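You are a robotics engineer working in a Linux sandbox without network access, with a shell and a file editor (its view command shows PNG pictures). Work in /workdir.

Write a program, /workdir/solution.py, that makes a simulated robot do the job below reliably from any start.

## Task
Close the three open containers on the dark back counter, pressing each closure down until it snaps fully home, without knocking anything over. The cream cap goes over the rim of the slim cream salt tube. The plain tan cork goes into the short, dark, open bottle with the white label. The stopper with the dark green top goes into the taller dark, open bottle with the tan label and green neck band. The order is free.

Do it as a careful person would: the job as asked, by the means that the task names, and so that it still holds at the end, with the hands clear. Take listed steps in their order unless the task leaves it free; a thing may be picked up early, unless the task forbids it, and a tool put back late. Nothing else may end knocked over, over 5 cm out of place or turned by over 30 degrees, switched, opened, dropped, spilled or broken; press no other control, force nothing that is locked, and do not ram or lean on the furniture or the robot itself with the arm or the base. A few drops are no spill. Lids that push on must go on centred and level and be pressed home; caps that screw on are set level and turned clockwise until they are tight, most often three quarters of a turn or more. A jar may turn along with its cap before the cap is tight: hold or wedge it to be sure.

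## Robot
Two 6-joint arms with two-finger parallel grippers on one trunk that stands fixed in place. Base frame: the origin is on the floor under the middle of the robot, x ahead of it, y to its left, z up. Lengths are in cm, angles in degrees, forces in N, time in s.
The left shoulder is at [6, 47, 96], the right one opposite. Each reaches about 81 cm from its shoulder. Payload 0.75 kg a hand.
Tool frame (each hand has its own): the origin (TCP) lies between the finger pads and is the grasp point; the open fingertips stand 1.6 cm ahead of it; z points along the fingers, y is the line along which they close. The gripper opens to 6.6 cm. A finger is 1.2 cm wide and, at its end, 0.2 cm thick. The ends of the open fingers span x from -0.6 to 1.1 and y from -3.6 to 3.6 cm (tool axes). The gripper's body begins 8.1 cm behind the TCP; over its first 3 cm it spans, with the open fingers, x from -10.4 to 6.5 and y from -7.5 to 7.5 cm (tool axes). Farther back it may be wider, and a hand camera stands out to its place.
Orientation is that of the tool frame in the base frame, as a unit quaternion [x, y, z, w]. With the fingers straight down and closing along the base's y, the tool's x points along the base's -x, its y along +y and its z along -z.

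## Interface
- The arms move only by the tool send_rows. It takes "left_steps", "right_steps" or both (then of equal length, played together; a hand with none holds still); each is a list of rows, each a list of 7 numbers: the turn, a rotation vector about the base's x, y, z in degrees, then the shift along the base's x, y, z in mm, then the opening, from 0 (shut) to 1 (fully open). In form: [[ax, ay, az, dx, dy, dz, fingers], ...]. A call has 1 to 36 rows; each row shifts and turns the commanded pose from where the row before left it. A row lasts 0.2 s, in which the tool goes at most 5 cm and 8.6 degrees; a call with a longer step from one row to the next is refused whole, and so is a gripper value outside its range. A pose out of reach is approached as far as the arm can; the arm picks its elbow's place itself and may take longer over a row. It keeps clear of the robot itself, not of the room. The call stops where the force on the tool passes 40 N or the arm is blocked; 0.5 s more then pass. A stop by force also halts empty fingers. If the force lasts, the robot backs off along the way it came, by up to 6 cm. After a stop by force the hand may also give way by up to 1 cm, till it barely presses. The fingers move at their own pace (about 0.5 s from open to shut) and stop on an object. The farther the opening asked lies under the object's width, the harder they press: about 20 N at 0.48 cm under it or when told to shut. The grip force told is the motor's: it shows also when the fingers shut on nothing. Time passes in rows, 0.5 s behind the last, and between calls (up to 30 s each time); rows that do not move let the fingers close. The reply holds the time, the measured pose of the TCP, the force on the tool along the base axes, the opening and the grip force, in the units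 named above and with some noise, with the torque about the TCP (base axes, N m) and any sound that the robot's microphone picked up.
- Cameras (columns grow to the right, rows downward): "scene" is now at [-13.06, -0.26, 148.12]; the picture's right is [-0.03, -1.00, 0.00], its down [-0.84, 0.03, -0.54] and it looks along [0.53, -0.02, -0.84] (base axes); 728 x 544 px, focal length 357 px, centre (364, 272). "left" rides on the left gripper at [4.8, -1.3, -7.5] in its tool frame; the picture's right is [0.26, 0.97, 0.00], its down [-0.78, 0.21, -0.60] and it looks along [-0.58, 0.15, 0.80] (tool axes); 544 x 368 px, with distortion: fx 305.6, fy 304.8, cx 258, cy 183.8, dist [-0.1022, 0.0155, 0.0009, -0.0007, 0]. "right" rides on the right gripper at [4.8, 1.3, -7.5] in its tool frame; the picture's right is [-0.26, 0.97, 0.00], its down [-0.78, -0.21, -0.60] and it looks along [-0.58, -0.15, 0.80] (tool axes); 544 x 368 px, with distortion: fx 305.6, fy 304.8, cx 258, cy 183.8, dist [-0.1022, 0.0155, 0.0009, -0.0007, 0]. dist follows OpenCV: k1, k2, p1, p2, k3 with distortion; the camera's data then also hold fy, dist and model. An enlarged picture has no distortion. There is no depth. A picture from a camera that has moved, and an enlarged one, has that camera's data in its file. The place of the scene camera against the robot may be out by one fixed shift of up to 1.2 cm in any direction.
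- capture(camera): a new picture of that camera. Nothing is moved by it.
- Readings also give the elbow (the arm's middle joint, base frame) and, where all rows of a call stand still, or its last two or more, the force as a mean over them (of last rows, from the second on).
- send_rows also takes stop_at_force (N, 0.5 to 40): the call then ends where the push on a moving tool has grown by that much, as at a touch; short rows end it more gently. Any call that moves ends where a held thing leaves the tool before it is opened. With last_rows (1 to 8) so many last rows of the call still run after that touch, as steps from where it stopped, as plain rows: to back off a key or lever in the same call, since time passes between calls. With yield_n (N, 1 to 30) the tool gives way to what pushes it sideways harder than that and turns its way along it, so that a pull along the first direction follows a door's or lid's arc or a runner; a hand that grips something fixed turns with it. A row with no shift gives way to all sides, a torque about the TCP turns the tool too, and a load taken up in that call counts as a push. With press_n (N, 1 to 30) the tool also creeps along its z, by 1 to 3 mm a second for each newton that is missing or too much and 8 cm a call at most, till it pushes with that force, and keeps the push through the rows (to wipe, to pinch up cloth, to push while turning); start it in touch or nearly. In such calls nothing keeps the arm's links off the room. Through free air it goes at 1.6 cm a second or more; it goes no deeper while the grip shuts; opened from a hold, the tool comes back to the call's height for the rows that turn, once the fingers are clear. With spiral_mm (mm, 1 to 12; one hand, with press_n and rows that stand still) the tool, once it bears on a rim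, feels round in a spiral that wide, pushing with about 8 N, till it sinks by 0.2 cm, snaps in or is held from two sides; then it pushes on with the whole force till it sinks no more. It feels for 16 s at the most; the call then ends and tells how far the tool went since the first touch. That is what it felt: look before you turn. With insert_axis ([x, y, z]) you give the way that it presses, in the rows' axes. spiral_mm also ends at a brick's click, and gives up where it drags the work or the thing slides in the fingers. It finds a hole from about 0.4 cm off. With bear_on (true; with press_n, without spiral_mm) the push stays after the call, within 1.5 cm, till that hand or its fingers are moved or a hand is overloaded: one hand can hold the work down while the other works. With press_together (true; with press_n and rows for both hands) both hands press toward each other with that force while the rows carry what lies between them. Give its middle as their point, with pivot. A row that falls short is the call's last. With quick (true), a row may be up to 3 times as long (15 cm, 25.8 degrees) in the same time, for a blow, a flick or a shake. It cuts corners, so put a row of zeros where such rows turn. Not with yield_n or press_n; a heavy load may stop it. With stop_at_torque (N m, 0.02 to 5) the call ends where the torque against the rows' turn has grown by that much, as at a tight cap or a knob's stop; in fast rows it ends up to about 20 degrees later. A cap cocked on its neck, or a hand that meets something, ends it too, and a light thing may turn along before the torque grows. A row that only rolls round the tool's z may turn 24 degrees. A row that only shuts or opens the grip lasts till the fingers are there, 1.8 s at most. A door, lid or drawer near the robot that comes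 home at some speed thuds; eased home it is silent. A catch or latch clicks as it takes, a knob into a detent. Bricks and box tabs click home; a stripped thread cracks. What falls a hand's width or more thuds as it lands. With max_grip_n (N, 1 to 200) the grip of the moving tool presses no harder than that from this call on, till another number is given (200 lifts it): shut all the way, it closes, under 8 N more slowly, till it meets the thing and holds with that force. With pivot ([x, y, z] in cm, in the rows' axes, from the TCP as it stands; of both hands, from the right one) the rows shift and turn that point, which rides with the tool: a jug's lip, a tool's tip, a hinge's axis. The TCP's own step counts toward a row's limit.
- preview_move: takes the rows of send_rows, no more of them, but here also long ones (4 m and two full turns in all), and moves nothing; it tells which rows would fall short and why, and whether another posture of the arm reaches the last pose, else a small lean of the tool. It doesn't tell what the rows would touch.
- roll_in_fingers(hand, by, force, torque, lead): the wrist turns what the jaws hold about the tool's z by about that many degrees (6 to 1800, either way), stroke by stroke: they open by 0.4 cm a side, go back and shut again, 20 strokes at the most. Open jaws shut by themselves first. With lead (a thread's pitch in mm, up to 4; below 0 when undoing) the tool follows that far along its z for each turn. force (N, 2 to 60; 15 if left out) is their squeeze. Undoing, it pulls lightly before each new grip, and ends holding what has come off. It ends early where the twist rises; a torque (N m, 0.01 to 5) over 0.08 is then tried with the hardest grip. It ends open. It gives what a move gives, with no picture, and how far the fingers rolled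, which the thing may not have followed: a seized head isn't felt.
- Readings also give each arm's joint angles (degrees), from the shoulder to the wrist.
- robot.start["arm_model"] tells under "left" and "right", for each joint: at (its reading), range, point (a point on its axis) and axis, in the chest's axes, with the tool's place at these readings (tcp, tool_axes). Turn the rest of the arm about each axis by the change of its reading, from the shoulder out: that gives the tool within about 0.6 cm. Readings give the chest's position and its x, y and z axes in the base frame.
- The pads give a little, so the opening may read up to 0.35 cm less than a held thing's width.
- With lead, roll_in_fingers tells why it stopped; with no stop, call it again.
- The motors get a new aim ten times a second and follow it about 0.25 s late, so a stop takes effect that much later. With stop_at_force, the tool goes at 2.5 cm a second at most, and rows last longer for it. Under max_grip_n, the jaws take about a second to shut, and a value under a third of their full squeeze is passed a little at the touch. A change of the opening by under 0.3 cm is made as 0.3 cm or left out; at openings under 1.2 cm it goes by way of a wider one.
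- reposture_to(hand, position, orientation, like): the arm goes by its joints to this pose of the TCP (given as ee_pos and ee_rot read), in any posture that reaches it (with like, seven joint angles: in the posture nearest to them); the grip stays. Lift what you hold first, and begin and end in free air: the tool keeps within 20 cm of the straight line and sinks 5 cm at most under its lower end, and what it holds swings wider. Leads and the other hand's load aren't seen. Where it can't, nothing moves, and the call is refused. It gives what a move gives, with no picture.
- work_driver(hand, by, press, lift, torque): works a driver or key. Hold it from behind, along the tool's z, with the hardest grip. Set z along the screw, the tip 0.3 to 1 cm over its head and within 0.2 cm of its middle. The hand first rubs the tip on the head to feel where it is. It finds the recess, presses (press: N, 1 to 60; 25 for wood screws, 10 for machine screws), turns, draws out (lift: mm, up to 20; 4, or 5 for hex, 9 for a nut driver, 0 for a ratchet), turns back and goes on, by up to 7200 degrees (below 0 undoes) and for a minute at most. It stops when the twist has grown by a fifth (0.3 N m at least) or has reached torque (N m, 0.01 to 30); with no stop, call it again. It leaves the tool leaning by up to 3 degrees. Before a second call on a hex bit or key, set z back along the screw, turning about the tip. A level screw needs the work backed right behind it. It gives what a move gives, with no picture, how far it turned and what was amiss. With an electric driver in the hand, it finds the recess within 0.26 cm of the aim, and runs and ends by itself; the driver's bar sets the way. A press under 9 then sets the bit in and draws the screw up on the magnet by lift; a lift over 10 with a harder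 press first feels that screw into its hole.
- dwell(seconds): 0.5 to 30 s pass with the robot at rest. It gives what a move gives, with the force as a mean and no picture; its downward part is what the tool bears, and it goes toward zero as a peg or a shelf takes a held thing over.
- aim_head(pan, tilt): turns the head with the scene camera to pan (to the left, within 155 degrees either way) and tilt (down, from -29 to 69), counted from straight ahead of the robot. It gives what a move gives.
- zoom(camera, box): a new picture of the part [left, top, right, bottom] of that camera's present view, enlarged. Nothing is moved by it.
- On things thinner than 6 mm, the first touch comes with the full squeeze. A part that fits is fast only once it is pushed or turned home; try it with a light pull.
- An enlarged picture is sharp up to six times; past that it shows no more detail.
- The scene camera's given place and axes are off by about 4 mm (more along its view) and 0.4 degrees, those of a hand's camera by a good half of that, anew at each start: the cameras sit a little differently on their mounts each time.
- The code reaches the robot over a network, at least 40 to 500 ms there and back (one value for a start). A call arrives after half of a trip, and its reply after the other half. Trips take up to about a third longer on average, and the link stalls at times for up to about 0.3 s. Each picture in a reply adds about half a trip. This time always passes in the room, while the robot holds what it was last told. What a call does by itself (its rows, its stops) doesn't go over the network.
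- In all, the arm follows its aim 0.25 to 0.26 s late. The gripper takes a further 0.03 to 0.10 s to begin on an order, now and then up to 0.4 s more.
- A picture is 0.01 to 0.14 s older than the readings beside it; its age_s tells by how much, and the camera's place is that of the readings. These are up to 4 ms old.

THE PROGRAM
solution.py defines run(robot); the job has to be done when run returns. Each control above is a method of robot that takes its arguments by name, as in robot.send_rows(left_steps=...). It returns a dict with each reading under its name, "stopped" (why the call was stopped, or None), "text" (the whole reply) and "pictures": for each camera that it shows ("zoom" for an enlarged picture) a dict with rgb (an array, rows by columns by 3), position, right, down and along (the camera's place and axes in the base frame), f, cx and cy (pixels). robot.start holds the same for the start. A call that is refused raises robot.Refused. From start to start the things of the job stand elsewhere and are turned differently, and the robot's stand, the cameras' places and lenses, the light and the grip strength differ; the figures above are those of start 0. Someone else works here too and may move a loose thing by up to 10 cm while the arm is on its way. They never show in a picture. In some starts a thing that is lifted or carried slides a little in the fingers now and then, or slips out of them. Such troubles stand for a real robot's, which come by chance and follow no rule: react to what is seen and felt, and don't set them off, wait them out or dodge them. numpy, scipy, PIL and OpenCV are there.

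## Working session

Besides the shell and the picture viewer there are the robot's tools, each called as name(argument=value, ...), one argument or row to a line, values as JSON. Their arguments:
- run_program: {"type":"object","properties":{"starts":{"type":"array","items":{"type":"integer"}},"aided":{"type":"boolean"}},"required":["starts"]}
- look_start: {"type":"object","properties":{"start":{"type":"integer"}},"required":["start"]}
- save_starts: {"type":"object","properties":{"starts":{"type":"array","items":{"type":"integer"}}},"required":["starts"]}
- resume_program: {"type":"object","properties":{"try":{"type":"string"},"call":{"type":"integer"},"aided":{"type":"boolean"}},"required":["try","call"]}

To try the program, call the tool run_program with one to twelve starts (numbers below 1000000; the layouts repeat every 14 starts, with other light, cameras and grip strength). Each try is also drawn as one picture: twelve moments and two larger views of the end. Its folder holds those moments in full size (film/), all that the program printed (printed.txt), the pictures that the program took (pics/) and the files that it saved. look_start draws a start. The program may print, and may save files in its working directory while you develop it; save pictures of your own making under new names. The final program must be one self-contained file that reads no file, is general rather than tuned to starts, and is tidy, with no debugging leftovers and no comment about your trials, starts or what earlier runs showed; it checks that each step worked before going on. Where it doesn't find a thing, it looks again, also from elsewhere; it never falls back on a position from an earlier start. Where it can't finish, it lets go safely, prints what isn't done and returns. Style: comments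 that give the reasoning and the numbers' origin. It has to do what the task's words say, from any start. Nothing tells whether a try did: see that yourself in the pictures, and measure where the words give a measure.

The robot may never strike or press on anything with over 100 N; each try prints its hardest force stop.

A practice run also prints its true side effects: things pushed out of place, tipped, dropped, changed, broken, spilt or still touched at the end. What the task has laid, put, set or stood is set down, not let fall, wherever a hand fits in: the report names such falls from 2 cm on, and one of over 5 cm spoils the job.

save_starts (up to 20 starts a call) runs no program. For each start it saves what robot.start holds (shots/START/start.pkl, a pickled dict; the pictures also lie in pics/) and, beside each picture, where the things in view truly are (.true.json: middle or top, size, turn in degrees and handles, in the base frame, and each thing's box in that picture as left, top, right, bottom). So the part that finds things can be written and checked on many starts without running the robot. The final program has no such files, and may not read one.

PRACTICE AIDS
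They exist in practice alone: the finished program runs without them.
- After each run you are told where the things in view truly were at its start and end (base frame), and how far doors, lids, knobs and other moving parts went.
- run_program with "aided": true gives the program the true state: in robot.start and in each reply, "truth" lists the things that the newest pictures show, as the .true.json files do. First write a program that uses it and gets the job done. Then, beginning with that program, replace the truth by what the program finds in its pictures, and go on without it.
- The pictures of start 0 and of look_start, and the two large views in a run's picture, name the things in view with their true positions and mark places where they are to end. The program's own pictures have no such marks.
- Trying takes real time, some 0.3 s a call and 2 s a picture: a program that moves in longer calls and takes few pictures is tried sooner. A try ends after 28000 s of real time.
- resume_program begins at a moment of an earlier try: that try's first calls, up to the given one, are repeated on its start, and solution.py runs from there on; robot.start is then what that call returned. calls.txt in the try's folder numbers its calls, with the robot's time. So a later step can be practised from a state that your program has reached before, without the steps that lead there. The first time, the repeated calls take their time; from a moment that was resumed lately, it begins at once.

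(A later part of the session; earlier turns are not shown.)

```bash
cd /workdir/dev; cat p1_geo.py; cat build.py ed.py
```

```text
import functools
import itertools

import cv2
import numpy as np
from scipy.spatial import KDTree
from scipy.spatial.transform import Rotation

UP = np.array([0.0, 0.0, 1.0])
COUNTER_Z = 74.0  # height of the counter top above the floor
MIDDLE = np.array([41.0, 0.0, COUNTER_Z])  # of the part of the counter that the arms reach


# ---------------------------------------------------------------- geometry

def unit(v):
    v = np.asarray(v, float)
    return v / np.maximum(np.linalg.norm(v, axis=-1, keepdims=True), 1e-12)


def norm(v):
    return np.linalg.norm(v, axis=-1)


def lattice(*axes):
    return np.stack(np.meshgrid(*axes, indexing="ij"), -1).astype(float)


def cube(reach, step):
    steps = step * np.arange(-round(reach / step), round(reach / step) + 1)
    return lattice(steps, steps, steps).reshape(-1, 3)


def turned(rotvec):
    return cv2.Rodrigues(np.asarray(rotvec, float))[0]


def about_up(degrees):
    return turned(UP * np.radians(degrees))


def turn_of(matrix):
    return Rotation.from_matrix(matrix).as_rotvec()


def angle(a, b):
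    """Between two unit vectors, in degrees."""
    return np.degrees(np.arccos(np.clip(np.dot(a, b), -1, 1)))


def swing(a, b):
    """Rotation vector of the shortest turn from direction a to direction b."""
    axis = np.cross(a, b)
    return unit(axis) * np.arctan2(norm(axis), np.dot(a, b))


class Pose:
    """A rigid placement: origin p, and axes as the columns of R."""

    def __init__(self, p, R=None):
        self.p = np.array(p, float)
        self.R = np.eye(3) if R is None else np.array(R, float)

    def __matmul__(self, other):
        return Pose(self.world(other.p), self.R @ other.R)

    @property
    def z(self):
        return self.R[:, 2]

    def world(self, x):
        return np.asarray(x) @ self.R.T + self.p

    def local(self, x):
        return (np.asarray(x) - self.p) @ self.R

    def inv(self):
        return Pose(-self.p @ self.R, self.R.T)

    def moved(self, shift, turn=(0, 0, 0)):
        """Shifted, and turned about its own origin, both in the outer frame's axes."""
        return Pose(self.p + shift, turned(turn) @ self.R)

    def way_to(self, other):
        return other.p - self.p, turn_of(other.R @ self.R.T)

    def toward(self, other, share):
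        shift, turn = self.way_to(other)
        return self.moved(share * shift, share * turn)


def box_distance(x, low, high):
    out = np.maximum(np.asarray(low) - x, x - np.asarray(high))
    return norm(np.maximum(out, 0)) + np.minimum(out.max(-1), 0)


def rod_distance(x, a, b):
    share = np.clip((x - a) @ (b - a) / np.dot(b - a, b - a), 0, 1)
    return norm(x - a - share[..., None] * (b - a))


def in_sight(points, eye, distance, margin):
    """Which points' rays to the eye miss a body, given by its distance function."""
    ray = unit(eye - points)
    end = norm(eye - points) - 3.5  # the last stretch lies in the camera's own housing
    run = np.full(len(points), 0.1)
    free = np.ones(len(points), bool)
    while True:
        live = np.flatnonzero(free & (run < end))
        if not len(live):
            return free
        d = distance(points[live] + run[live, None] * ray[live])
        free[live] = d > margin
        run[live] += np.maximum(0.7 * d, 0.15)


class Shape:
    """A solid of revolution about z, standing on z = 0.

    The rows run from the foot up the outside and over the top. Each holds a radius, a
    height, whether that circle shows as a line even off the outline, and the paint of
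    the band up to the next row.
    """

    def __init__(self, *rows):
        r, h, self.crease, self.paint = zip(*rows)
        self.r, self.h = np.array(r, float), np.array(h, float)
        self.normal = unit(np.c_[np.diff(self.h), -np.diff(self.r)])
        self.radius, self.height = self.r.max(), self.h.max()
        self.outside = slice(np.flatnonzero(self.h == 0)[-1], self.h.argmax() + 1)

    def radius_at(self, h):
        return np.interp(h, self.h[self.outside], self.r[self.outside])

    def distance(self, x):
        h = x[..., 2]
        side = np.hypot(x[..., 0], x[..., 1]) - self.radius_at(h)
        end = np.maximum(-h, h - self.height)
        return np.where((side > 0) & (end > 0), np.hypot(side, end), np.maximum(side, end))

    def ring(self, i, share, angles):
        """Points at the given angles, that share of the way along band i."""
        r = self.r[i] + share * (self.r[i + 1] - self.r[i])
        h = self.h[i] + share * (self.h[i + 1] - self.h[i])
        return np.stack(np.broadcast_arrays(r * np.cos(angles), r * np.sin(angles), h), -1)

    def shares(self, i, step):
        length = np.hypot(self.r[i + 1] - self.r[i], self.h[i + 1] - self.h[i])
        count = max(1, int(length / step))
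        return (np.arange(count) + 0.5) / count

    def edges(self, eye, step):
        """Points and tangents of the outline and the creases, as seen from the eye."""
        bearing = np.arctan2(eye[1], eye[0])
        # Band i faces the eye where a[i] * cos(angle - bearing) + b[i] is positive.
        a = self.normal[:, 0] * np.hypot(eye[0], eye[1])
        b = self.normal[:, 1] * (eye[2] - self.h[:-1]) - self.normal[:, 0] * self.r[:-1]
        points, tangents = [], []
        for i in range(len(a)):
            if abs(b[i]) < a[i]:
                for side in bearing + np.array([1, -1]) * np.arccos(-b[i] / a[i]):
                    points.append(self.ring(i, self.shares(i, step), side))
                    tangents.append(unit(points[-1] - self.ring(i, 0.0, side)))
            if i > 0:
                count = 2 * max(4, int(np.pi * self.r[i] / step))
                angles = (np.arange(count) + 0.5) * 2 * np.pi / count
                below, above = (a[j] * np.cos(angles) + b[j] > 0 for j in (i - 1, i))
                angles = bearing + angles[below | above if self.crease[i] else below ^ above]
                points.append(self.ring(i, 0.0, angles))
                tangents.append(np.c_[-np.sin(angles), np.cos(angles), 0 * angles])
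        points, tangents = np.vstack(points), np.vstack(tangents)
        seen = in_sight(points, eye, self.distance, -0.01)
        return points[seen], tangents[seen]

    def patches(self, eye, step):
        """Points of the painted surface that face the eye, and their paints."""
        points, paints = [], []
        for i, (out, up) in enumerate(self.normal):
            for share in self.shares(i, step) if self.paint[i] else ():
                count = max(6, int(2 * np.pi * self.ring(i, share, 0.0)[0] / step))
                angles = np.arange(count) * 2 * np.pi / count
                ring = self.ring(i, share, angles)
                normals = np.c_[out * np.cos(angles), out * np.sin(angles), 0 * angles + up]
                points.append(ring[(normals * unit(eye - ring)).sum(1) > 0.25])
                paints += [self.paint[i]] * len(points[-1])
        points = np.vstack(points)
        seen = in_sight(points, eye, self.distance, -0.01)
        return points[seen], np.array(paints, int)[seen]


# Paints, numbered by their channel in View.features (0 and 1 hold the edges).
PLAIN, CREAM, CORK, GREEN, GLASS = 0, 2, 3, 4, 5

# Profiles, measured by fitting outlines to enlarged pictures from several sides.
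SHAPES = {
    "tall": Shape((0, 0, 0, PLAIN), (2.99, 0, 0, PLAIN), (3.12, 0.4, 0, GLASS),
                  (3.12, 12.38, 0, GLASS), (2.8, 13.48, 0, GLASS), (2.1, 14.41, 0, GLASS),
                  (1.4, 15.18, 0, GLASS), (1.25, 15.68, 0, GLASS), (1.25, 18.0, 0, PLAIN),
                  (1.289, 18.04, 1, GREEN), (1.289, 20.92, 1, PLAIN), (1.24, 21.0, 0, PLAIN),
                  (0.936, 21.0, 1, PLAIN), (0.936, 18, 0, PLAIN)),
    "short": Shape((0, 0, 0, PLAIN), (3.35, 0, 0, PLAIN), (3.39, 0.4, 0, GLASS),
                   (3.39, 11.17, 0, GLASS), (3.2, 12.17, 0, GLASS), (2.6, 12.81, 0, GLASS),
                   (1.5, 13.14, 0, GLASS), (1.25, 13.52, 0, GLASS), (1.25, 16.15, 1, PLAIN),
                   (0.939, 16.15, 1, PLAIN), (0.939, 13, 0, PLAIN)),
    "tube": Shape((0, 0, 0, PLAIN), (1.207, 0, 0, CREAM), (1.207, 8.78, 0, PLAIN),
                  (1.1, 8.78, 0, PLAIN), (1.1, 0.2, 0, PLAIN)),
    "cork": Shape((0, 0, 0, CORK), (0.89, 0, 0, CORK), (0.935, 1.65, 0, PLAIN),
                  (1.19, 1.65, 0, CORK), (1.19, 2.84, 0, PLAIN), (1.1, 2.99, 0, CORK),
                  (0, 2.99, 0, PLAIN)),
    "stopper": Shape((0, 0, 0, CORK), (0.89, 0, 0, CORK), (0.935, 1.67, 0, PLAIN),
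                     (1.422, 1.67, 0, GREEN), (1.422, 2.88, 0, PLAIN), (1.27, 3.0, 0, GREEN),
                     (0, 3.0, 0, PLAIN)),
    "cap": Shape((0, 1.8, 0, PLAIN), (1.25, 1.8, 0, PLAIN), (1.25, 0, 0, PLAIN),
                 (1.464, 0, 0, CREAM), (1.464, 1.87, 0, PLAIN), (1.42, 1.94, 0, CREAM),
                 (0, 1.94, 0, PLAIN)),
}


class Thing:
    """A closure or a container; its pose is that of the middle of its foot."""

    def __init__(self, name, pose):
        self.name, self.shape, self.pose = name, SHAPES[name], pose

    def at_height(self, h):
        return self.pose.world(UP * h)

    @property
    def middle(self):
        return self.at_height(self.shape.height / 2)

    @property
    def top(self):
        return self.at_height(self.shape.height)

    @property
    def lean(self):
        return angle(self.pose.z, UP)

    def distance(self, x):
        return self.shape.distance(self.pose.local(x))

    def skin(self):
        """Points all over the outside, at most 2 cm apart."""
        heights = np.linspace(0, self.shape.height, int(self.shape.height / 1.5) + 2)
        h, angles = lattice(heights, np.radians(range(0, 360, 30))).reshape(-1, 2).T
        r = self.shape.radius_at(h)
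        return self.pose.world(np.c_[r * np.cos(angles), r * np.sin(angles), h])

    def edges(self, eye, step):
        return self.shape.edges(self.pose.local(eye), step)

    def patches(self, eye):
        return self.shape.patches(self.pose.local(eye), 0.25 * self.shape.radius)


NO_PATCHES = np.zeros((0, 3)), np.zeros(0, int)  # for greys, which are too like the counter


def with_tangents(lines):
    return np.vstack(lines), np.vstack([unit(np.gradient(line, axis=0)) for line in lines])


class Gripper:
    """The hand's solid in the tool frame, from its data sheet and pictures of its outline."""

    TIP = np.array([0.3, 0.0, 1.6])  # midway between the fingers' ends
    BOXES = (((-2.7, -7.5, -11.2), (2.2, 7.5, -7.6)),     # finger rail
             ((2.0, -2.6, -9.2), (6.5, 2.6, -6.8)),       # hand camera
             ((-10.6, -2.6, -13.5), (-2.5, 2.6, -8.1)),   # bracket opposite the camera
             ((-3.3, -3.3, -23.0), (3.3, 3.3, -11.0)))    # wrist
    CORNERS = np.vstack([TIP] + [lattice(*np.linspace(*box, 3).T).reshape(-1, 3) for box in BOXES])

    def __init__(self, pose, gap):
        self.pose, self.gap = pose, gap

    @property
    def top(self):
        return self.pose.p

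    @staticmethod
    def section(back):
        """A finger's x from, x to, y from and y to (y from its end's inner edge) that far
        back from its end. It tapers, and toes in so that only the end touches."""
        return (np.maximum(-0.2 - 0.36 * back, -2.7), 0.8 + 0.2 * back,
                0.1 * back, np.minimum(0.15 + 0.433 * back, 2.8))

    def distance(self, x):
        x = self.pose.local(x)
        f = np.stack([x[..., 0], abs(x[..., 1]) - self.gap / 2, x[..., 2]], -1)
        back = self.TIP[2] - f[..., 2]
        x0, x1, y0, y1 = self.section(np.clip(back, 0, 7))
        taper = 0.92 * np.max([x0 - f[..., 0], f[..., 0] - x1, y0 - f[..., 1],
                               f[..., 1] - y1, -back, back - 7], 0)
        root = box_distance(f, (-2.7, 0.55, -8.1), (2.8, 2.8, -3.9))
        return np.min([taper, root] + [box_distance(x, *box) for box in self.BOXES], 0)

    def edges(self, eye, step):
        """The three edges of each finger's last 3 cm that outline it for its own camera."""
        lines = []
        back = np.arange(0.1, 3, step)
        x0, x1, y0, y1 = self.section(back)
        across = np.arange(-0.1, 0.75, step / 2)
        for side in (1, -1):
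            lines += [np.c_[x0, side * (self.gap / 2 + y0), self.TIP[2] - back],
                      np.c_[x1, side * (self.gap / 2 + y1), self.TIP[2] - back],
                      np.c_[across, 0 * across + side * self.gap / 2, 0 * across + self.TIP[2]]]
        return with_tangents(lines)

    def patches(self, eye):
        return NO_PATCHES


class Cooler:
    """The wine cooler at the counter's right end; its origin lies on the floor under the left
    edge of its door. The measures come from pictures taken from several places."""

    WINDOW = ((0, -3.7, 81.4), (0, -35.2, 81.4), (0, -35.2, 117), (0, -3.7, 117), (0, -3.7, 81.4))
    DOOR = ((0, 0, 77.4), (0, -38.2, 77.4), (0, -38.2, 120))
    # With 1 cm to spare for the error of the fit.
    BOXES = (((-1, -38, 78), (-1, 1, 122)),       # door
             ((-1, 1, 78), (19, 1, 122)),         # side
             ((-4.5, -3.5, 91), (-4.5, -1, 108)),  # handle
             ((10, 0, 123), (10, 70, 126)))       # edge of the shelf over the counter

    def __init__(self, pose):
        self.pose = pose

    @property
    def top(self):
        return self.pose.world(self.WINDOW[3])

    def skin(self):
        return self.pose.world(np.vstack([
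            lattice(*[np.linspace(a, b, int((b - a) / 2.5) + 1) for a, b in zip(*box)]).reshape(-1, 3)
            for box in self.BOXES]))

    def edges(self, eye, step):
        ends = [*itertools.pairwise(self.WINDOW), *itertools.pairwise(self.DOOR)]
        return with_tangents([np.linspace(a, b, 30) for a, b in ends])

    def patches(self, eye):
        return NO_PATCHES
import sys
final=len(sys.argv)>1
parts=[open(f'/workdir/dev/{f}.py').read().strip('\n') for f in ('p1_geo','p2_vis','p3_arm','p4_scene','p5_plan','p6_task')]
src='\n\n\n'.join(parts)+'\n'
if final: src=''.join(l for l in src.splitlines(True) if not l.rstrip().endswith('#D'))
else: src+='\nrun2=run\n'+open('/workdir/dev/dbg.py').read()
open('/workdir/solution.py','w').write(src);compile(src,'s','exec');print(len(src.splitlines()),'lines')
def sub(f,a,b):
    p='/workdir/dev/'+f+'.py';s=open(p).read();assert s.count(a)==1,(f,s.count(a),a[:60]);open(p,'w').write(s.replace(a,b))
def cut(f,a,z,b):
    "replace from a up to (not including) z; z=None: to the end"
    p='/workdir/dev/'+f+'.py';s=open(p).read();assert s.count(a)==1,(f,s.count(a),a[:60]);i=s.index(a);j=s.index(z,i) if z else len(s);open(p,'w').write(s[:i]+b+s[j:])
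```

```bash
cd /workdir/dev; cat p2_vis.py p4_scene.py
```

```text
# ------------------------------------------------------------------ vision

def ramp(x, zero, one):
    return np.clip((x - zero) / (one - zero), 0, 1)


def sample(image, uv, border=cv2.BORDER_CONSTANT):
    uv = uv.astype(np.float32)
    return cv2.remap(image, uv[..., 0], uv[..., 1], cv2.INTER_LINEAR, borderMode=border)


def opponent(rgb):
    """Brightness, red against green, and green against blue."""
    return np.dstack([rgb.mean(2), rgb[..., 0] - rgb[..., 1], rgb[..., 1] - rgb[..., 2]])


def slack(shift, turn):
    """How far a pose may be off, as standard deviations in cm and degrees."""
    return np.r_[np.ones(3) * shift, np.radians(np.ones(3) * turn)] + 1e-6


class View:
    """An enlarged, hence undistorted, picture from a camera that rides on a rig (the head
    or a hand). Correcting the rig's pose corrects the picture's."""

    def __init__(self, picture, rig, mount):
        self.rgb = picture["rgb"].astype(np.float32) + 8  # the offset tames grain in the dark
        self.f, self.centre = picture["f"], np.array([picture["cx"], picture["cy"]])
        self.size = np.array(self.rgb.shape[1::-1])
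        self.rig, self.mount = rig, mount
        self.tone = self.toned(self.rgb)
        self.features = functools.cache(self.make_features)

    @staticmethod
    def toned(rgb):
        """Smoothed colour in which hue counts extra, for brown glass on a brown counter."""
        return cv2.GaussianBlur(opponent(rgb) * np.float32([1, 1.5, 1.5]), (0, 0), 1.0)

    @property
    def pose(self):
        return self.rig.pose @ self.mount

    def project(self, x):
        x = self.pose.local(x)
        return self.centre + self.f * x[..., :2] / np.maximum(x[..., 2:], 0.1)

    def shows(self, uv):
        return ((uv > 3) & (uv < self.size - 4)).all(-1)

    def pixel(self, x):
        """The size of a pixel at that point, in cm."""
        return max(self.pose.local(x)[2], 3.0) / self.f

    def normals(self, points, tangents):
        along = unit(self.project(points + 0.01 * tangents) - self.project(points))
        return along[..., ::-1] * [-1, 1]

    def make_features(self, scale):
        """The picture shrunk by scale, as six channels: edge direction (as cosine and sine
        of twice its angle, fading where the edge is faint) and likeness to each paint."""
        rgb = cv2.resize(self.rgb, None, fx=scale, fy=scale, interpolation=cv2.INTER_AREA)
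        gy, gx = np.gradient(self.toned(np.sqrt(rgb)), axis=(0, 1))  # the root evens out grain
        xx, yy, xy = (gx * gx).sum(2), (gy * gy).sum(2), (gx * gy).sum(2)
        # Dividing by the strength round about leaves an edge's crest above its flanks;
        # 0.05 is the gradient of the counter's mottle.
        total = 0.5 * (xx + yy + cv2.dilate(xx + yy, np.ones((3, 3)))) + 0.05 ** 2
        # Log colour against the counter's takes out the light and the camera's cast.
        # Typical values: cream (1.2, -0.08, 0.09) or in shade (0.1, -0.08, 0.22), cork
        # (0.6, 0.17, 0.38), green (-0.2, -0.25, 0.06) or with sheen (0.3, -0.1, 0.03), and
        # brown glass (0.2, 0, 0.1); the counter itself varies by (0.5, 0.04, 0.03).
        colour = opponent(np.log(cv2.GaussianBlur(rgb, (0, 0), 0.8))) - self.rig.counter_colour
        light, red, yellow = colour.transpose(2, 0, 1)
        cream = ramp(light + 3 * yellow, 0.3, 0.65) * ramp(red, 0.04, -0.02)
        cork = ramp(yellow, 0.12, 0.24) * ramp(red, 0.0, 0.08) * ramp(red, 0.5, 0.35)
        green = ramp(red, -0.03, -0.18) * ramp(yellow, -0.05, 0.0) * ramp(light, 0.9, 0.5)
        glass = ramp(yellow, 0.015, 0.05) * ramp(red, -0.15, -0.08) * ramp(light, -0.7, -0.3)
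        return np.dstack([(xx - yy) / total, 2 * xy / total,
                          cream, cork, green, glass]).astype(np.float32)

    def snap(self, uv, normals, reach):
        """For each point, the offset along its normal to the best edge within reach (both
        in pixels), and a weight that is 0 where there is none."""
        steps = np.arange(-reach - 1, reach + 1.1, 0.5)
        lines = uv[:, None] + steps[:, None] * normals[:, None]
        beside = (normals[:, ::-1] * [-2, 2])[:, None]
        profile = np.mean([sample(self.tone, lines + k * beside, cv2.BORDER_REPLICATE)
                           for k in (-1, 0, 1)], 0)
        slope = norm(profile[:, 2:] - profile[:, :-2])
        before, here, after, steps = slope[:, :-2], slope[:, 1:-1], slope[:, 2:], steps[2:-2]
        merit = (here >= before) * (here > after) * np.sqrt(here)
        best = (merit * np.exp(-0.5 * (steps / reach) ** 2)).argmax(1)
        a, b, c, found = (m[np.arange(len(uv)), best] for m in (before, here, after, merit > 0))
        offset = steps[best] + 0.25 * (a - c) / np.minimum(a - 2 * b + c, -1e-6)
        weight = found * ramp(b, 0.8, 2.5) * self.shows(uv)  # grain alone gives slopes under 1
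        return np.where(weight > 0, offset, 0), weight


class Sight:
    """What one view should show of one body, with the parts hidden by others left out."""

    def __init__(self, view, body, blockers=(), above=-np.inf):
        self.view, self.body = view, body
        self.blockers = [b for b in blockers if b is not body]
        self.above = above
        self.pixel = view.pixel(body.top)
        self.step = max(0.1, 3 * self.pixel)
        points, tangents = body.edges(view.pose.p, self.step)
        keep = self.visible(points)
        self.share = keep.sum() / max(1, (points[:, 2] > above).sum())
        self.points, self.tangents = points[keep], tangents[keep]

    def visible(self, points):
        world = self.body.pose.world(points)
        keep = self.view.shows(self.view.project(world)) & (points[:, 2] > self.above)
        for other in self.blockers:
            keep[keep] = in_sight(world[keep], self.view.pose.p, other.distance, 0.06)
        return keep

    def scale(self, grain):
        """The factor, in coarse steps, that shrinks the view to about grain cm a pixel."""
        return min(1.0, 2 ** (round(3 * np.log2(self.pixel / grain)) / 3))

    def outline(self):
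        """World points, pixels and picture normals of the edges at the present poses."""
        world = self.body.pose.world(self.points)
        normals = self.view.normals(world, self.tangents @ self.body.pose.R.T)
        return world, self.view.project(world), normals

    def template(self):
        """World points, each with the weights that turn View.features into a score: the
        first two channels sum to the edges' match and the others to the paints'."""
        world, _, normals = self.outline()
        nx, ny = normals.T
        edge = np.zeros((len(world), 6))
        edge[:, 0], edge[:, 1] = nx * nx - ny * ny, 2 * nx * ny
        points, paints = self.body.patches(self.view.pose.p)
        keep = self.visible(points)
        weights = np.vstack([edge / max(1, len(edge)),
                             np.eye(6)[paints[keep]] / max(1, keep.sum())])
        return np.vstack([world, self.body.pose.world(points[keep])]), weights

    def support(self):
        """The share of the outline that lies on an edge of the picture."""
        if not len(self.points):
            return 0.0
        near = max(1.0, 0.03 / self.pixel)  # the profiles are true to about 0.3 mm
        offset, weight = self.view.snap(*self.outline()[1:], 3 * near)
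        return np.mean((abs(offset) < near) & (weight > 0.3))


def likeness(sums):
    """One score from 0 to 1 out of a template's channel sums: edges and paint must agree."""
    return np.maximum(sums[..., :2].sum(-1), 0) * (0.25 + 0.75 * sums[..., 2:].sum(-1))


class Adjustment:
    """Gauss-Newton on the poses of the loose bodies, each held to its first pose by its slack."""

    def __init__(self, loose):
        self.bodies = list(loose)
        self.prior = np.diag(np.concatenate(list(loose.values())) ** -2.0)
        self.total = np.zeros(len(self.prior))

    def step(self, demands):
        """Each demand asks that world points of a sight move by offsets along picture normals."""
        left, right = self.prior.copy(), -self.prior @ self.total
        for sight, world, normals, offsets, weights in demands:
            camera = sight.view.pose
            x = camera.local(world)
            pull = np.c_[normals, -(normals * x[:, :2]).sum(1) / x[:, 2]]
            pull = (pull * sight.view.f / x[:, 2:]) @ camera.R.T
            jacobian = np.hstack([
                (int(body is sight.body) - int(body is sight.view.rig))
                * np.c_[pull, np.cross(world - body.pose.p, pull)] for body in self.bodies])
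            left += jacobian.T @ (jacobian * weights[:, None])
            right += jacobian.T @ (weights * offsets)
        change = np.linalg.solve(left, right)
        self.total += change
        for body, twist in zip(self.bodies, change.reshape(-1, 6)):
            body.pose = body.pose.moved(twist[:3], twist[3:])


def refine(sights, loose, reach=0.25):
    """Draw the outlines onto the pictures' edges, from up to reach (cm) away."""
    sights = [s for s in sights if len(s.points)]
    adjustment = Adjustment(loose)
    for cm in np.geomspace(reach, 0.05, 8):
        demands = []
        for sight in sights:
            pixels = max(2.0, cm / sight.pixel)
            world, uv, normals = sight.outline()
            offsets, weights = sight.view.snap(uv, normals, pixels)
            # Far edges are likely another thing's. Neighbours err alike, so a point
            # counts as no better than 1 pixel or 0.4 mm.
            weights /= (1 + (2.5 * offsets / pixels) ** 2) ** 2 * max(1, 0.04 / sight.pixel) ** 2
            demands.append((sight, world, normals, offsets, weights))
        adjustment.step(demands)


class Match:
    """The best place for the joint template of one view's sights, when it is slid over the
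    picture by up to reach (cm), rolled (degrees) and resized."""

    def __init__(self, sights, reach, rolls=(0,), sizes=(1,)):
        self.sights = [s for s in sights if len(s.points) >= 8]
        self.score, self.goals = 0.0, []
        if not self.sights:
            return
        typical = sorted(self.sights, key=lambda s: s.pixel)[len(self.sights) // 2]
        # The farther off the thing may be, the less exact its template: use coarser pixels.
        self.scale = scale = typical.scale(0.05 + 0.015 * typical.body.shape.radius + 0.03 * reach)
        span = int(reach / typical.pixel * scale) + 1
        world, weights = map(np.vstack, zip(*[s.template() for s in self.sights]))
        uv, weights = typical.view.project(world), np.float32(weights / len(self.sights))
        features = typical.view.features(scale)
        last = np.array(features.shape[1::-1]) - 1
        features = np.pad(features, ((span, span), (span, span), (0, 0)))
        middle, width = uv.mean(0), 2 * span + 1
        shifts = lattice(*[np.arange(-span, span + 1)] * 2)[..., ::-1]
        nearness = 1 - 0.15 * (norm(shifts) / span) ** 2  # a tie goes to the nearer match
        for roll, size in itertools.product(rolls, sizes):
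            warp = size * about_up(roll)[:2, :2]
            spots = np.rint(((uv - middle) @ warp + middle + 0.5) * scale - 0.5).astype(int)
            sums = np.zeros((width, width, 6), np.float32)
            for (u, v), weight in zip(np.clip(spots, 0, last), weights):
                sums += features[v:v + width, u:u + width] * weight
            score = likeness(sums) * nearness
            if score.max() > self.score:
                self.score = score.max()
                shift = middle + shifts.reshape(-1, 2)[score.argmax()] / scale
                self.goals = [(s.outline()[1] - middle) @ warp + shift for s in self.sights]

    def demands(self):
        for sight, goal in zip(self.sights, self.goals):
            world, now, _ = sight.outline()
            weight = np.full(len(world), 4 * self.scale ** 2 / len(world))  # half a grain
            for axis in np.eye(2):
                yield sight, world, np.tile(axis, (len(world), 1)), (goal - now) @ axis, weight


def follow(matches, loose):
    """Move the loose bodies so that they show where the matches found them."""
    adjustment = Adjustment(loose)
    for _ in range(3):
        adjustment.step([demand for match in matches for demand in match.demands()])


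def scan(sight, shifts, grain):
    """The body's score at each of these shifts, which lie grain (cm) apart, in true perspective."""
    world, weights = sight.template()
    scale, scores = sight.scale(grain), []
    for part in np.array_split(shifts, len(shifts) // 2000 + 1):
        uv = (sight.view.project(world[:, None] + part) + 0.5) * scale - 0.5
        scores.append(likeness(np.einsum("psc,pc->sc", sample(sight.view.features(scale), uv),
                                         np.float32(weights))))
    return np.concatenate(scores)
# --------------------------------------------------------------- the scene

PAIRS = {"cork": "short", "stopper": "tall", "cap": "tube"}
HOME = 1.6  # how far a closure's foot lies under the rim when it is home
STARTED = 0.25  # and how far at least when it is past the rim, allowing for the fit's error
# Match scores: a thing in clear view gives 0.45 to 0.9, the bare counter 0.1.
SEEN = 0.25  # enough where the thing is expected
FOUND = 0.4  # enough as the best of a search over the whole counter


def standing(name):
    return [Pose(UP * COUNTER_Z)]


def resting(name):
    """The ways a thing can rest on the counter over the origin. A closure may have fallen
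    on its head or on its side, which is tried every 30 degrees."""
    shape, poses = SHAPES[name], standing(name)
    if name in PAIRS:
        poses.append(Pose(UP * (COUNTER_Z + shape.height), turned([np.pi, 0, 0])))
        for yaw in range(0, 360, 30):
            axes = about_up(yaw) @ turned([0, np.pi / 2, 0])
            middle = UP * (COUNTER_Z + shape.radius)
            poses.append(Pose(middle - axes[:, 2] * shape.height / 2, axes))
    return poses


def play(thing):
    """How a thing that rests on the counter can be off."""
    return slack([1, 1, 0.05], [3, 3, 20]) if 45 < thing.lean < 135 else slack([1, 1, 0], 0)


class Scene:
    """Where the things are. The head camera sets the frame; the hands are fitted into it."""

    def __init__(self, link):
        self.head = Head(link)
        self.arms = [Arm(link, "left"), Arm(link, "right")]
        self.cameras = [self.head] + self.arms
        self.things = {}
        self.clutter = KDTree(np.zeros((0, 3)))
        self.fixtures = np.zeros((0, 3))
        self.spots = {}  # where each closure first stood: bare counter, fit to put one down on
        self.mishaps = []  # tool poses at which a step failed

    def missing(self):
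        return [name for name in SHAPES if name not in self.things]

    def depth(self, name):
        """How far a closure's foot lies under its container's rim; -inf if it is elsewhere."""
        closure, container = self.things.get(name), self.things.get(PAIRS.get(name))
        if closure and container and norm(closure.pose.p - container.top) < 2.5:
            return container.top[2] - closure.pose.p[2]
        return -np.inf

    def sight(self, view, thing):
        others = [t for t in self.things.values() if t.name != thing.name]
        return Sight(view, thing, others + self.arms)

    def sights(self, view):
        """Of the things that are not held and show well enough."""
        held = [arm.held for arm in self.arms]
        sights = [self.sight(view, t) for t in self.things.values() if t not in held]
        return [s for s in sights if s.share > 0.3]

    def score(self, view, thing):
        """How well the view shows the thing just where it is supposed, clear of the others."""
        sight = self.sight(view, thing)
        if sight.share < 0.3 or any(b.distance(thing.middle) < 0.5 for b in sight.blockers):
            return 0.0
        return Match([sight], 0).score * sight.share ** 0.3

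    def fit(self, view, thing, reach, loose):
        """Move the thing to where the view shows it, if that is within reach."""
        match = Match([self.sight(view, thing)], reach)
        if match.score > 0.6 * SEEN:
            follow([match], {thing: loose})
            refine([self.sight(view, thing)], {thing: loose})

    def candidates(self, view, name, poses):
        """The likeliest places on the counter for a thing in one of these poses, best first."""
        grain = max(0.22, 0.12 * SHAPES[name].radius)
        # A thing's looks change with its place, so each 14 cm tile has its own template.
        steps, found = np.arange(-7.2, 7.2, grain), []
        shifts = lattice(steps, steps, [0]).reshape(-1, 3)
        for tile in lattice((27, 41, 55), range(-35, 36, 14), [0]).reshape(-1, 3):
            for pose in poses:
                sight = Sight(view, Thing(name, pose.moved(tile)))
                if sight.share > 0.5:
                    scores = scan(sight, shifts, grain)
                    for _ in range(3):
                        best = shifts[scores.argmax()]
                        found.append((scores.max(), Thing(name, sight.body.pose.moved(best))))
                        scores[norm(shifts - best) < 6 * grain] = 0
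        apart = []
        for _, thing in sorted(found, key=lambda f: -f[0]):
            if len(apart) < 12 and all(norm(thing.middle - t.middle) > 6 * grain for t in apart):
                apart.append(thing)
        return sorted(apart, key=lambda thing: -self.score(view, thing))

    def inspect(self, camera, guess, poses=()):
        """Fit a thing in a close view, as guessed and in these poses at that place. Keeps
        the best fit, and tells whether it was good enough for that."""
        view = camera.look(guess.middle, 0.55 * guess.shape.height + 2)
        place = guess.middle * [1, 1, 0]
        things = [Thing(guess.name, p) for p in [guess.pose] + [p.moved(place) for p in poses]]
        for thing in things:
            self.fit(view, thing, 1, play(thing))
        scores = [self.score(view, thing) for thing in things]
        best = things[np.argmax(scores)]
        dbg(1, 'inspect', guess.name, camera.name, '%.2f' % max(scores), np.array(scores) if len(poses) > 1 else '', best.middle, '%.0f' % best.lean, true(guess.name)); len(poses) > 1 and shot('insp', view, [self.sight(view, best)])  #D
        if max(scores) > FOUND:
            self.things[guess.name] = best
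            if guess.name in PAIRS:
                self.spots.setdefault(guess.name, place + UP * COUNTER_Z)
        return max(scores) > FOUND

    def find(self, name, views, ways=resting):
        """Search these views for a thing on the counter. Tells whether it was found."""
        return any(self.inspect(view.rig, guess, ways(name))
                   for view in views for guess in self.candidates(view, name, ways(name))[:3])

    def find_on_container(self, name):
        """Tells whether a closure is seen on its container."""
        container = self.things.get(PAIRS.get(name))
        if not container:
            return False
        closure = Thing(name, Pose(container.top - UP * HOME))
        view = self.head.look(closure.top, 4)
        sight = Sight(view, closure, self.arms, above=0 if name == "cap" else HOME)
        follow([Match([sight], 1.5)], {closure: slack([0.06, 0.06, 1], 0)})
        refine([sight], {closure: slack([0.02, 0.02, 1], 0.5)})
        dbg(1, 'on', name, '%.2f %.2f' % (Match([sight], 0).score, sight.support()), container.top - closure.pose.p, true(name, PAIRS[name])); shot('on', view, [sight])  #D
        # The bare tube is half a likeness of its cap, but bears out only a third of its outline.
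        if Match([sight], 0).score < FOUND or sight.support() < 0.6:
            return False
        self.things[name] = closure
        return self.depth(name) > -0.6

    def update(self, views):
        """Look for each thing where it may be expected, and else search these views."""
        held = [arm.held.name for arm in self.arms if arm.held]
        for name in SHAPES:
            if name in held:
                continue
            old = self.things.pop(name, None)
            at_rest = old and old.skin()[:, 2].min() < COUNTER_Z + 0.5
            if not (at_rest and self.inspect(self.head, old) or self.find_on_container(name)
                    or self.find(name, views)):
                self.things.pop(name, None)

    def doubted(self, arm, views):
        """Refit the hand. Gives the things that the head or the hand should see but doesn't."""
        seen = self.align(arm, views[1], 1.5, slack(0.4, 1.5))
        verdicts = {s.body: s.body in seen for s in self.sights(views[1]) if s.share > 0.7}
        for sight in self.sights(views[0]):
            world = sight.outline()[0]
            # The arms' solids are rough, so what shows within 2 cm of them may be hidden.
            clear = np.all([in_sight(world, self.head.pose.p, a.distance, 2) for a in self.arms], 0)
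            if Match([sight], 0.3).score > SEEN:
                verdicts[sight.body] = True
            elif sight.share * clear.mean() > 0.5:
                verdicts[sight.body] = False
        return [t for t, there in verdicts.items() if not there and self.depth(t.name) < -1]

    def watch(self, arm):
        """Tells whether all is still where it was; what has been moved is found again."""
        views = [self.head.overview(), arm.overview()]
        calm = True
        for old in self.doubted(arm, views):
            dbg(1, 'doubt', old.name); [shot('doubt' + v.rig.name, v, self.sights(v)) for v in views]  #D
            riders = [self.things[name] for name in PAIRS
                      if PAIRS[name] == old.name and self.depth(name) > STARTED]
            if not self.find(old.name, views):
                raise Setback(f"the {old.name} is no longer where it was")
            shift = self.things[old.name].middle - old.middle
            for rider in riders:
                rider.pose = rider.pose.moved(shift)
            calm &= norm(shift) < 0.7
        return calm

    def align(self, arm, view, reach, loose):
        """Fit the hand to the things that its camera shows within reach. Gives those things."""
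        matches = [Match([sight], reach) for sight in self.sights(view)]
        dbg(1, 'align', arm.name, ['%s %.2f' % (m.sights[0].body.name, m.score) for m in matches if m.sights])  #D
        matches = [m for m in matches if m.score > SEEN]
        seen = [m.sights[0].body for m in matches]
        follow(matches, {arm: loose})
        refine([self.sight(view, thing) for thing in seen], {arm: loose})
        arm.carry()
        arm.learn()
        dbg(2, arm.shift_error, np.degrees(arm.wrist_error))  #D
        return seen

    def calibrate(self, views):
        """Fit the cameras, which sit differently on their mounts each time, to the things."""
        for arm, view in zip(self.arms, views[1:]):
            arm.find_fingers(view)
            # 6 degrees of error show as 4 cm from up here, and the head adds its 1.2 cm.
            rough = Match(self.sights(view), 5.5, rolls=(-6, -3, 0, 3, 6), sizes=(0.97, 1, 1.03))
            follow([rough], {arm: slack(0.7, 4)})
            self.align(arm, view, 1.5, slack(0.7, 4))
        loose = {self.head: slack([0, 0, 0.8], [0.4, 0.4, 0])}
        loose.update({arm: slack(0.7, 2) for arm in self.arms})
        loose.update({t: play(t) for t in self.things.values()})
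        refine([sight for view in views for sight in self.sights(view)], loose, 0.4)
        for arm in self.arms:
            arm.learn()
            dbg(1, 'calibrated', arm.name, arm.shift_error, np.degrees(arm.wrist_error))  #D

    def find_cooler(self):
        """Its door and handle are within the hand's sweep when a bottle stands at that end."""
        cooler = Cooler(Pose([50, -28, 0]))
        view = self.head.look(cooler.pose.world([0, -19, 99]), 40)
        shifts = lattice(np.arange(-15, 15, 0.3), np.arange(-18, 18, 0.3), [0]).reshape(-1, 3)
        scores = scan(Sight(view, cooler, self.arms), shifts, 0.4)
        cooler.pose = cooler.pose.moved(shifts[scores.argmax()])
        dbg(0, 'cooler', cooler.pose.p, '%.3f %.3f' % (scores.max(), scores[norm(shifts - shifts[scores.argmax()]) > 2].max()), true('cap'))  #D
        self.fixtures = cooler.skin()

    def map_clutter(self, view):
        """Find where other things may stand. The counter is smooth and of one colour, so over
        each spot, nothing rises past the height at which the head sees bare counter again."""
        colour = opponent(np.log(cv2.GaussianBlur(view.rgb, (0, 0), 1.2)))
        rough = cv2.GaussianBlur(norm(colour - cv2.GaussianBlur(colour, (0, 0), 3)), (0, 0), 4)
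        bare = (rough < 0.028) & (abs(colour - view.rig.counter_colour) < (0.75, 0.18, 0.12)).all(2)
        known = np.zeros(bare.shape, np.uint8)
        for thing in self.things.values():
            outline = cv2.convexHull(np.int32(Sight(view, thing).outline()[1]))
            if outline is not None:
                cv2.fillConvexPoly(known, outline, 1)
        known = cv2.dilate(known, np.ones((23, 23)))  # as far as the blurs spread an edge
        spots = lattice(range(20, 72, 2), range(-48, 49, 2), [COUNTER_Z]).reshape(-1, 1, 3)
        cells = spots + UP * np.arange(0, 40, 2)[:, None]
        bare, known = (sample(np.float32(m), view.project(cells), cv2.BORDER_REPLICATE) > 0.5
                       for m in (bare, known))
        strange = np.logical_and.accumulate(~bare, 1) & ~known
        filled = np.logical_or.accumulate(strange[:, ::-1], 1)[:, ::-1]
        for thing in self.things.values():
            filled &= norm((spots - thing.middle)[..., :2]) > thing.shape.radius + 3
        # Specks under 4 cm are the counter's mottle; what is hidden up to 8 cm stands farther back.
        filled &= filled[:, 2:3] & strange[:, :4].any(1, keepdims=True)
        self.clutter = KDTree(cells[filled])
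```

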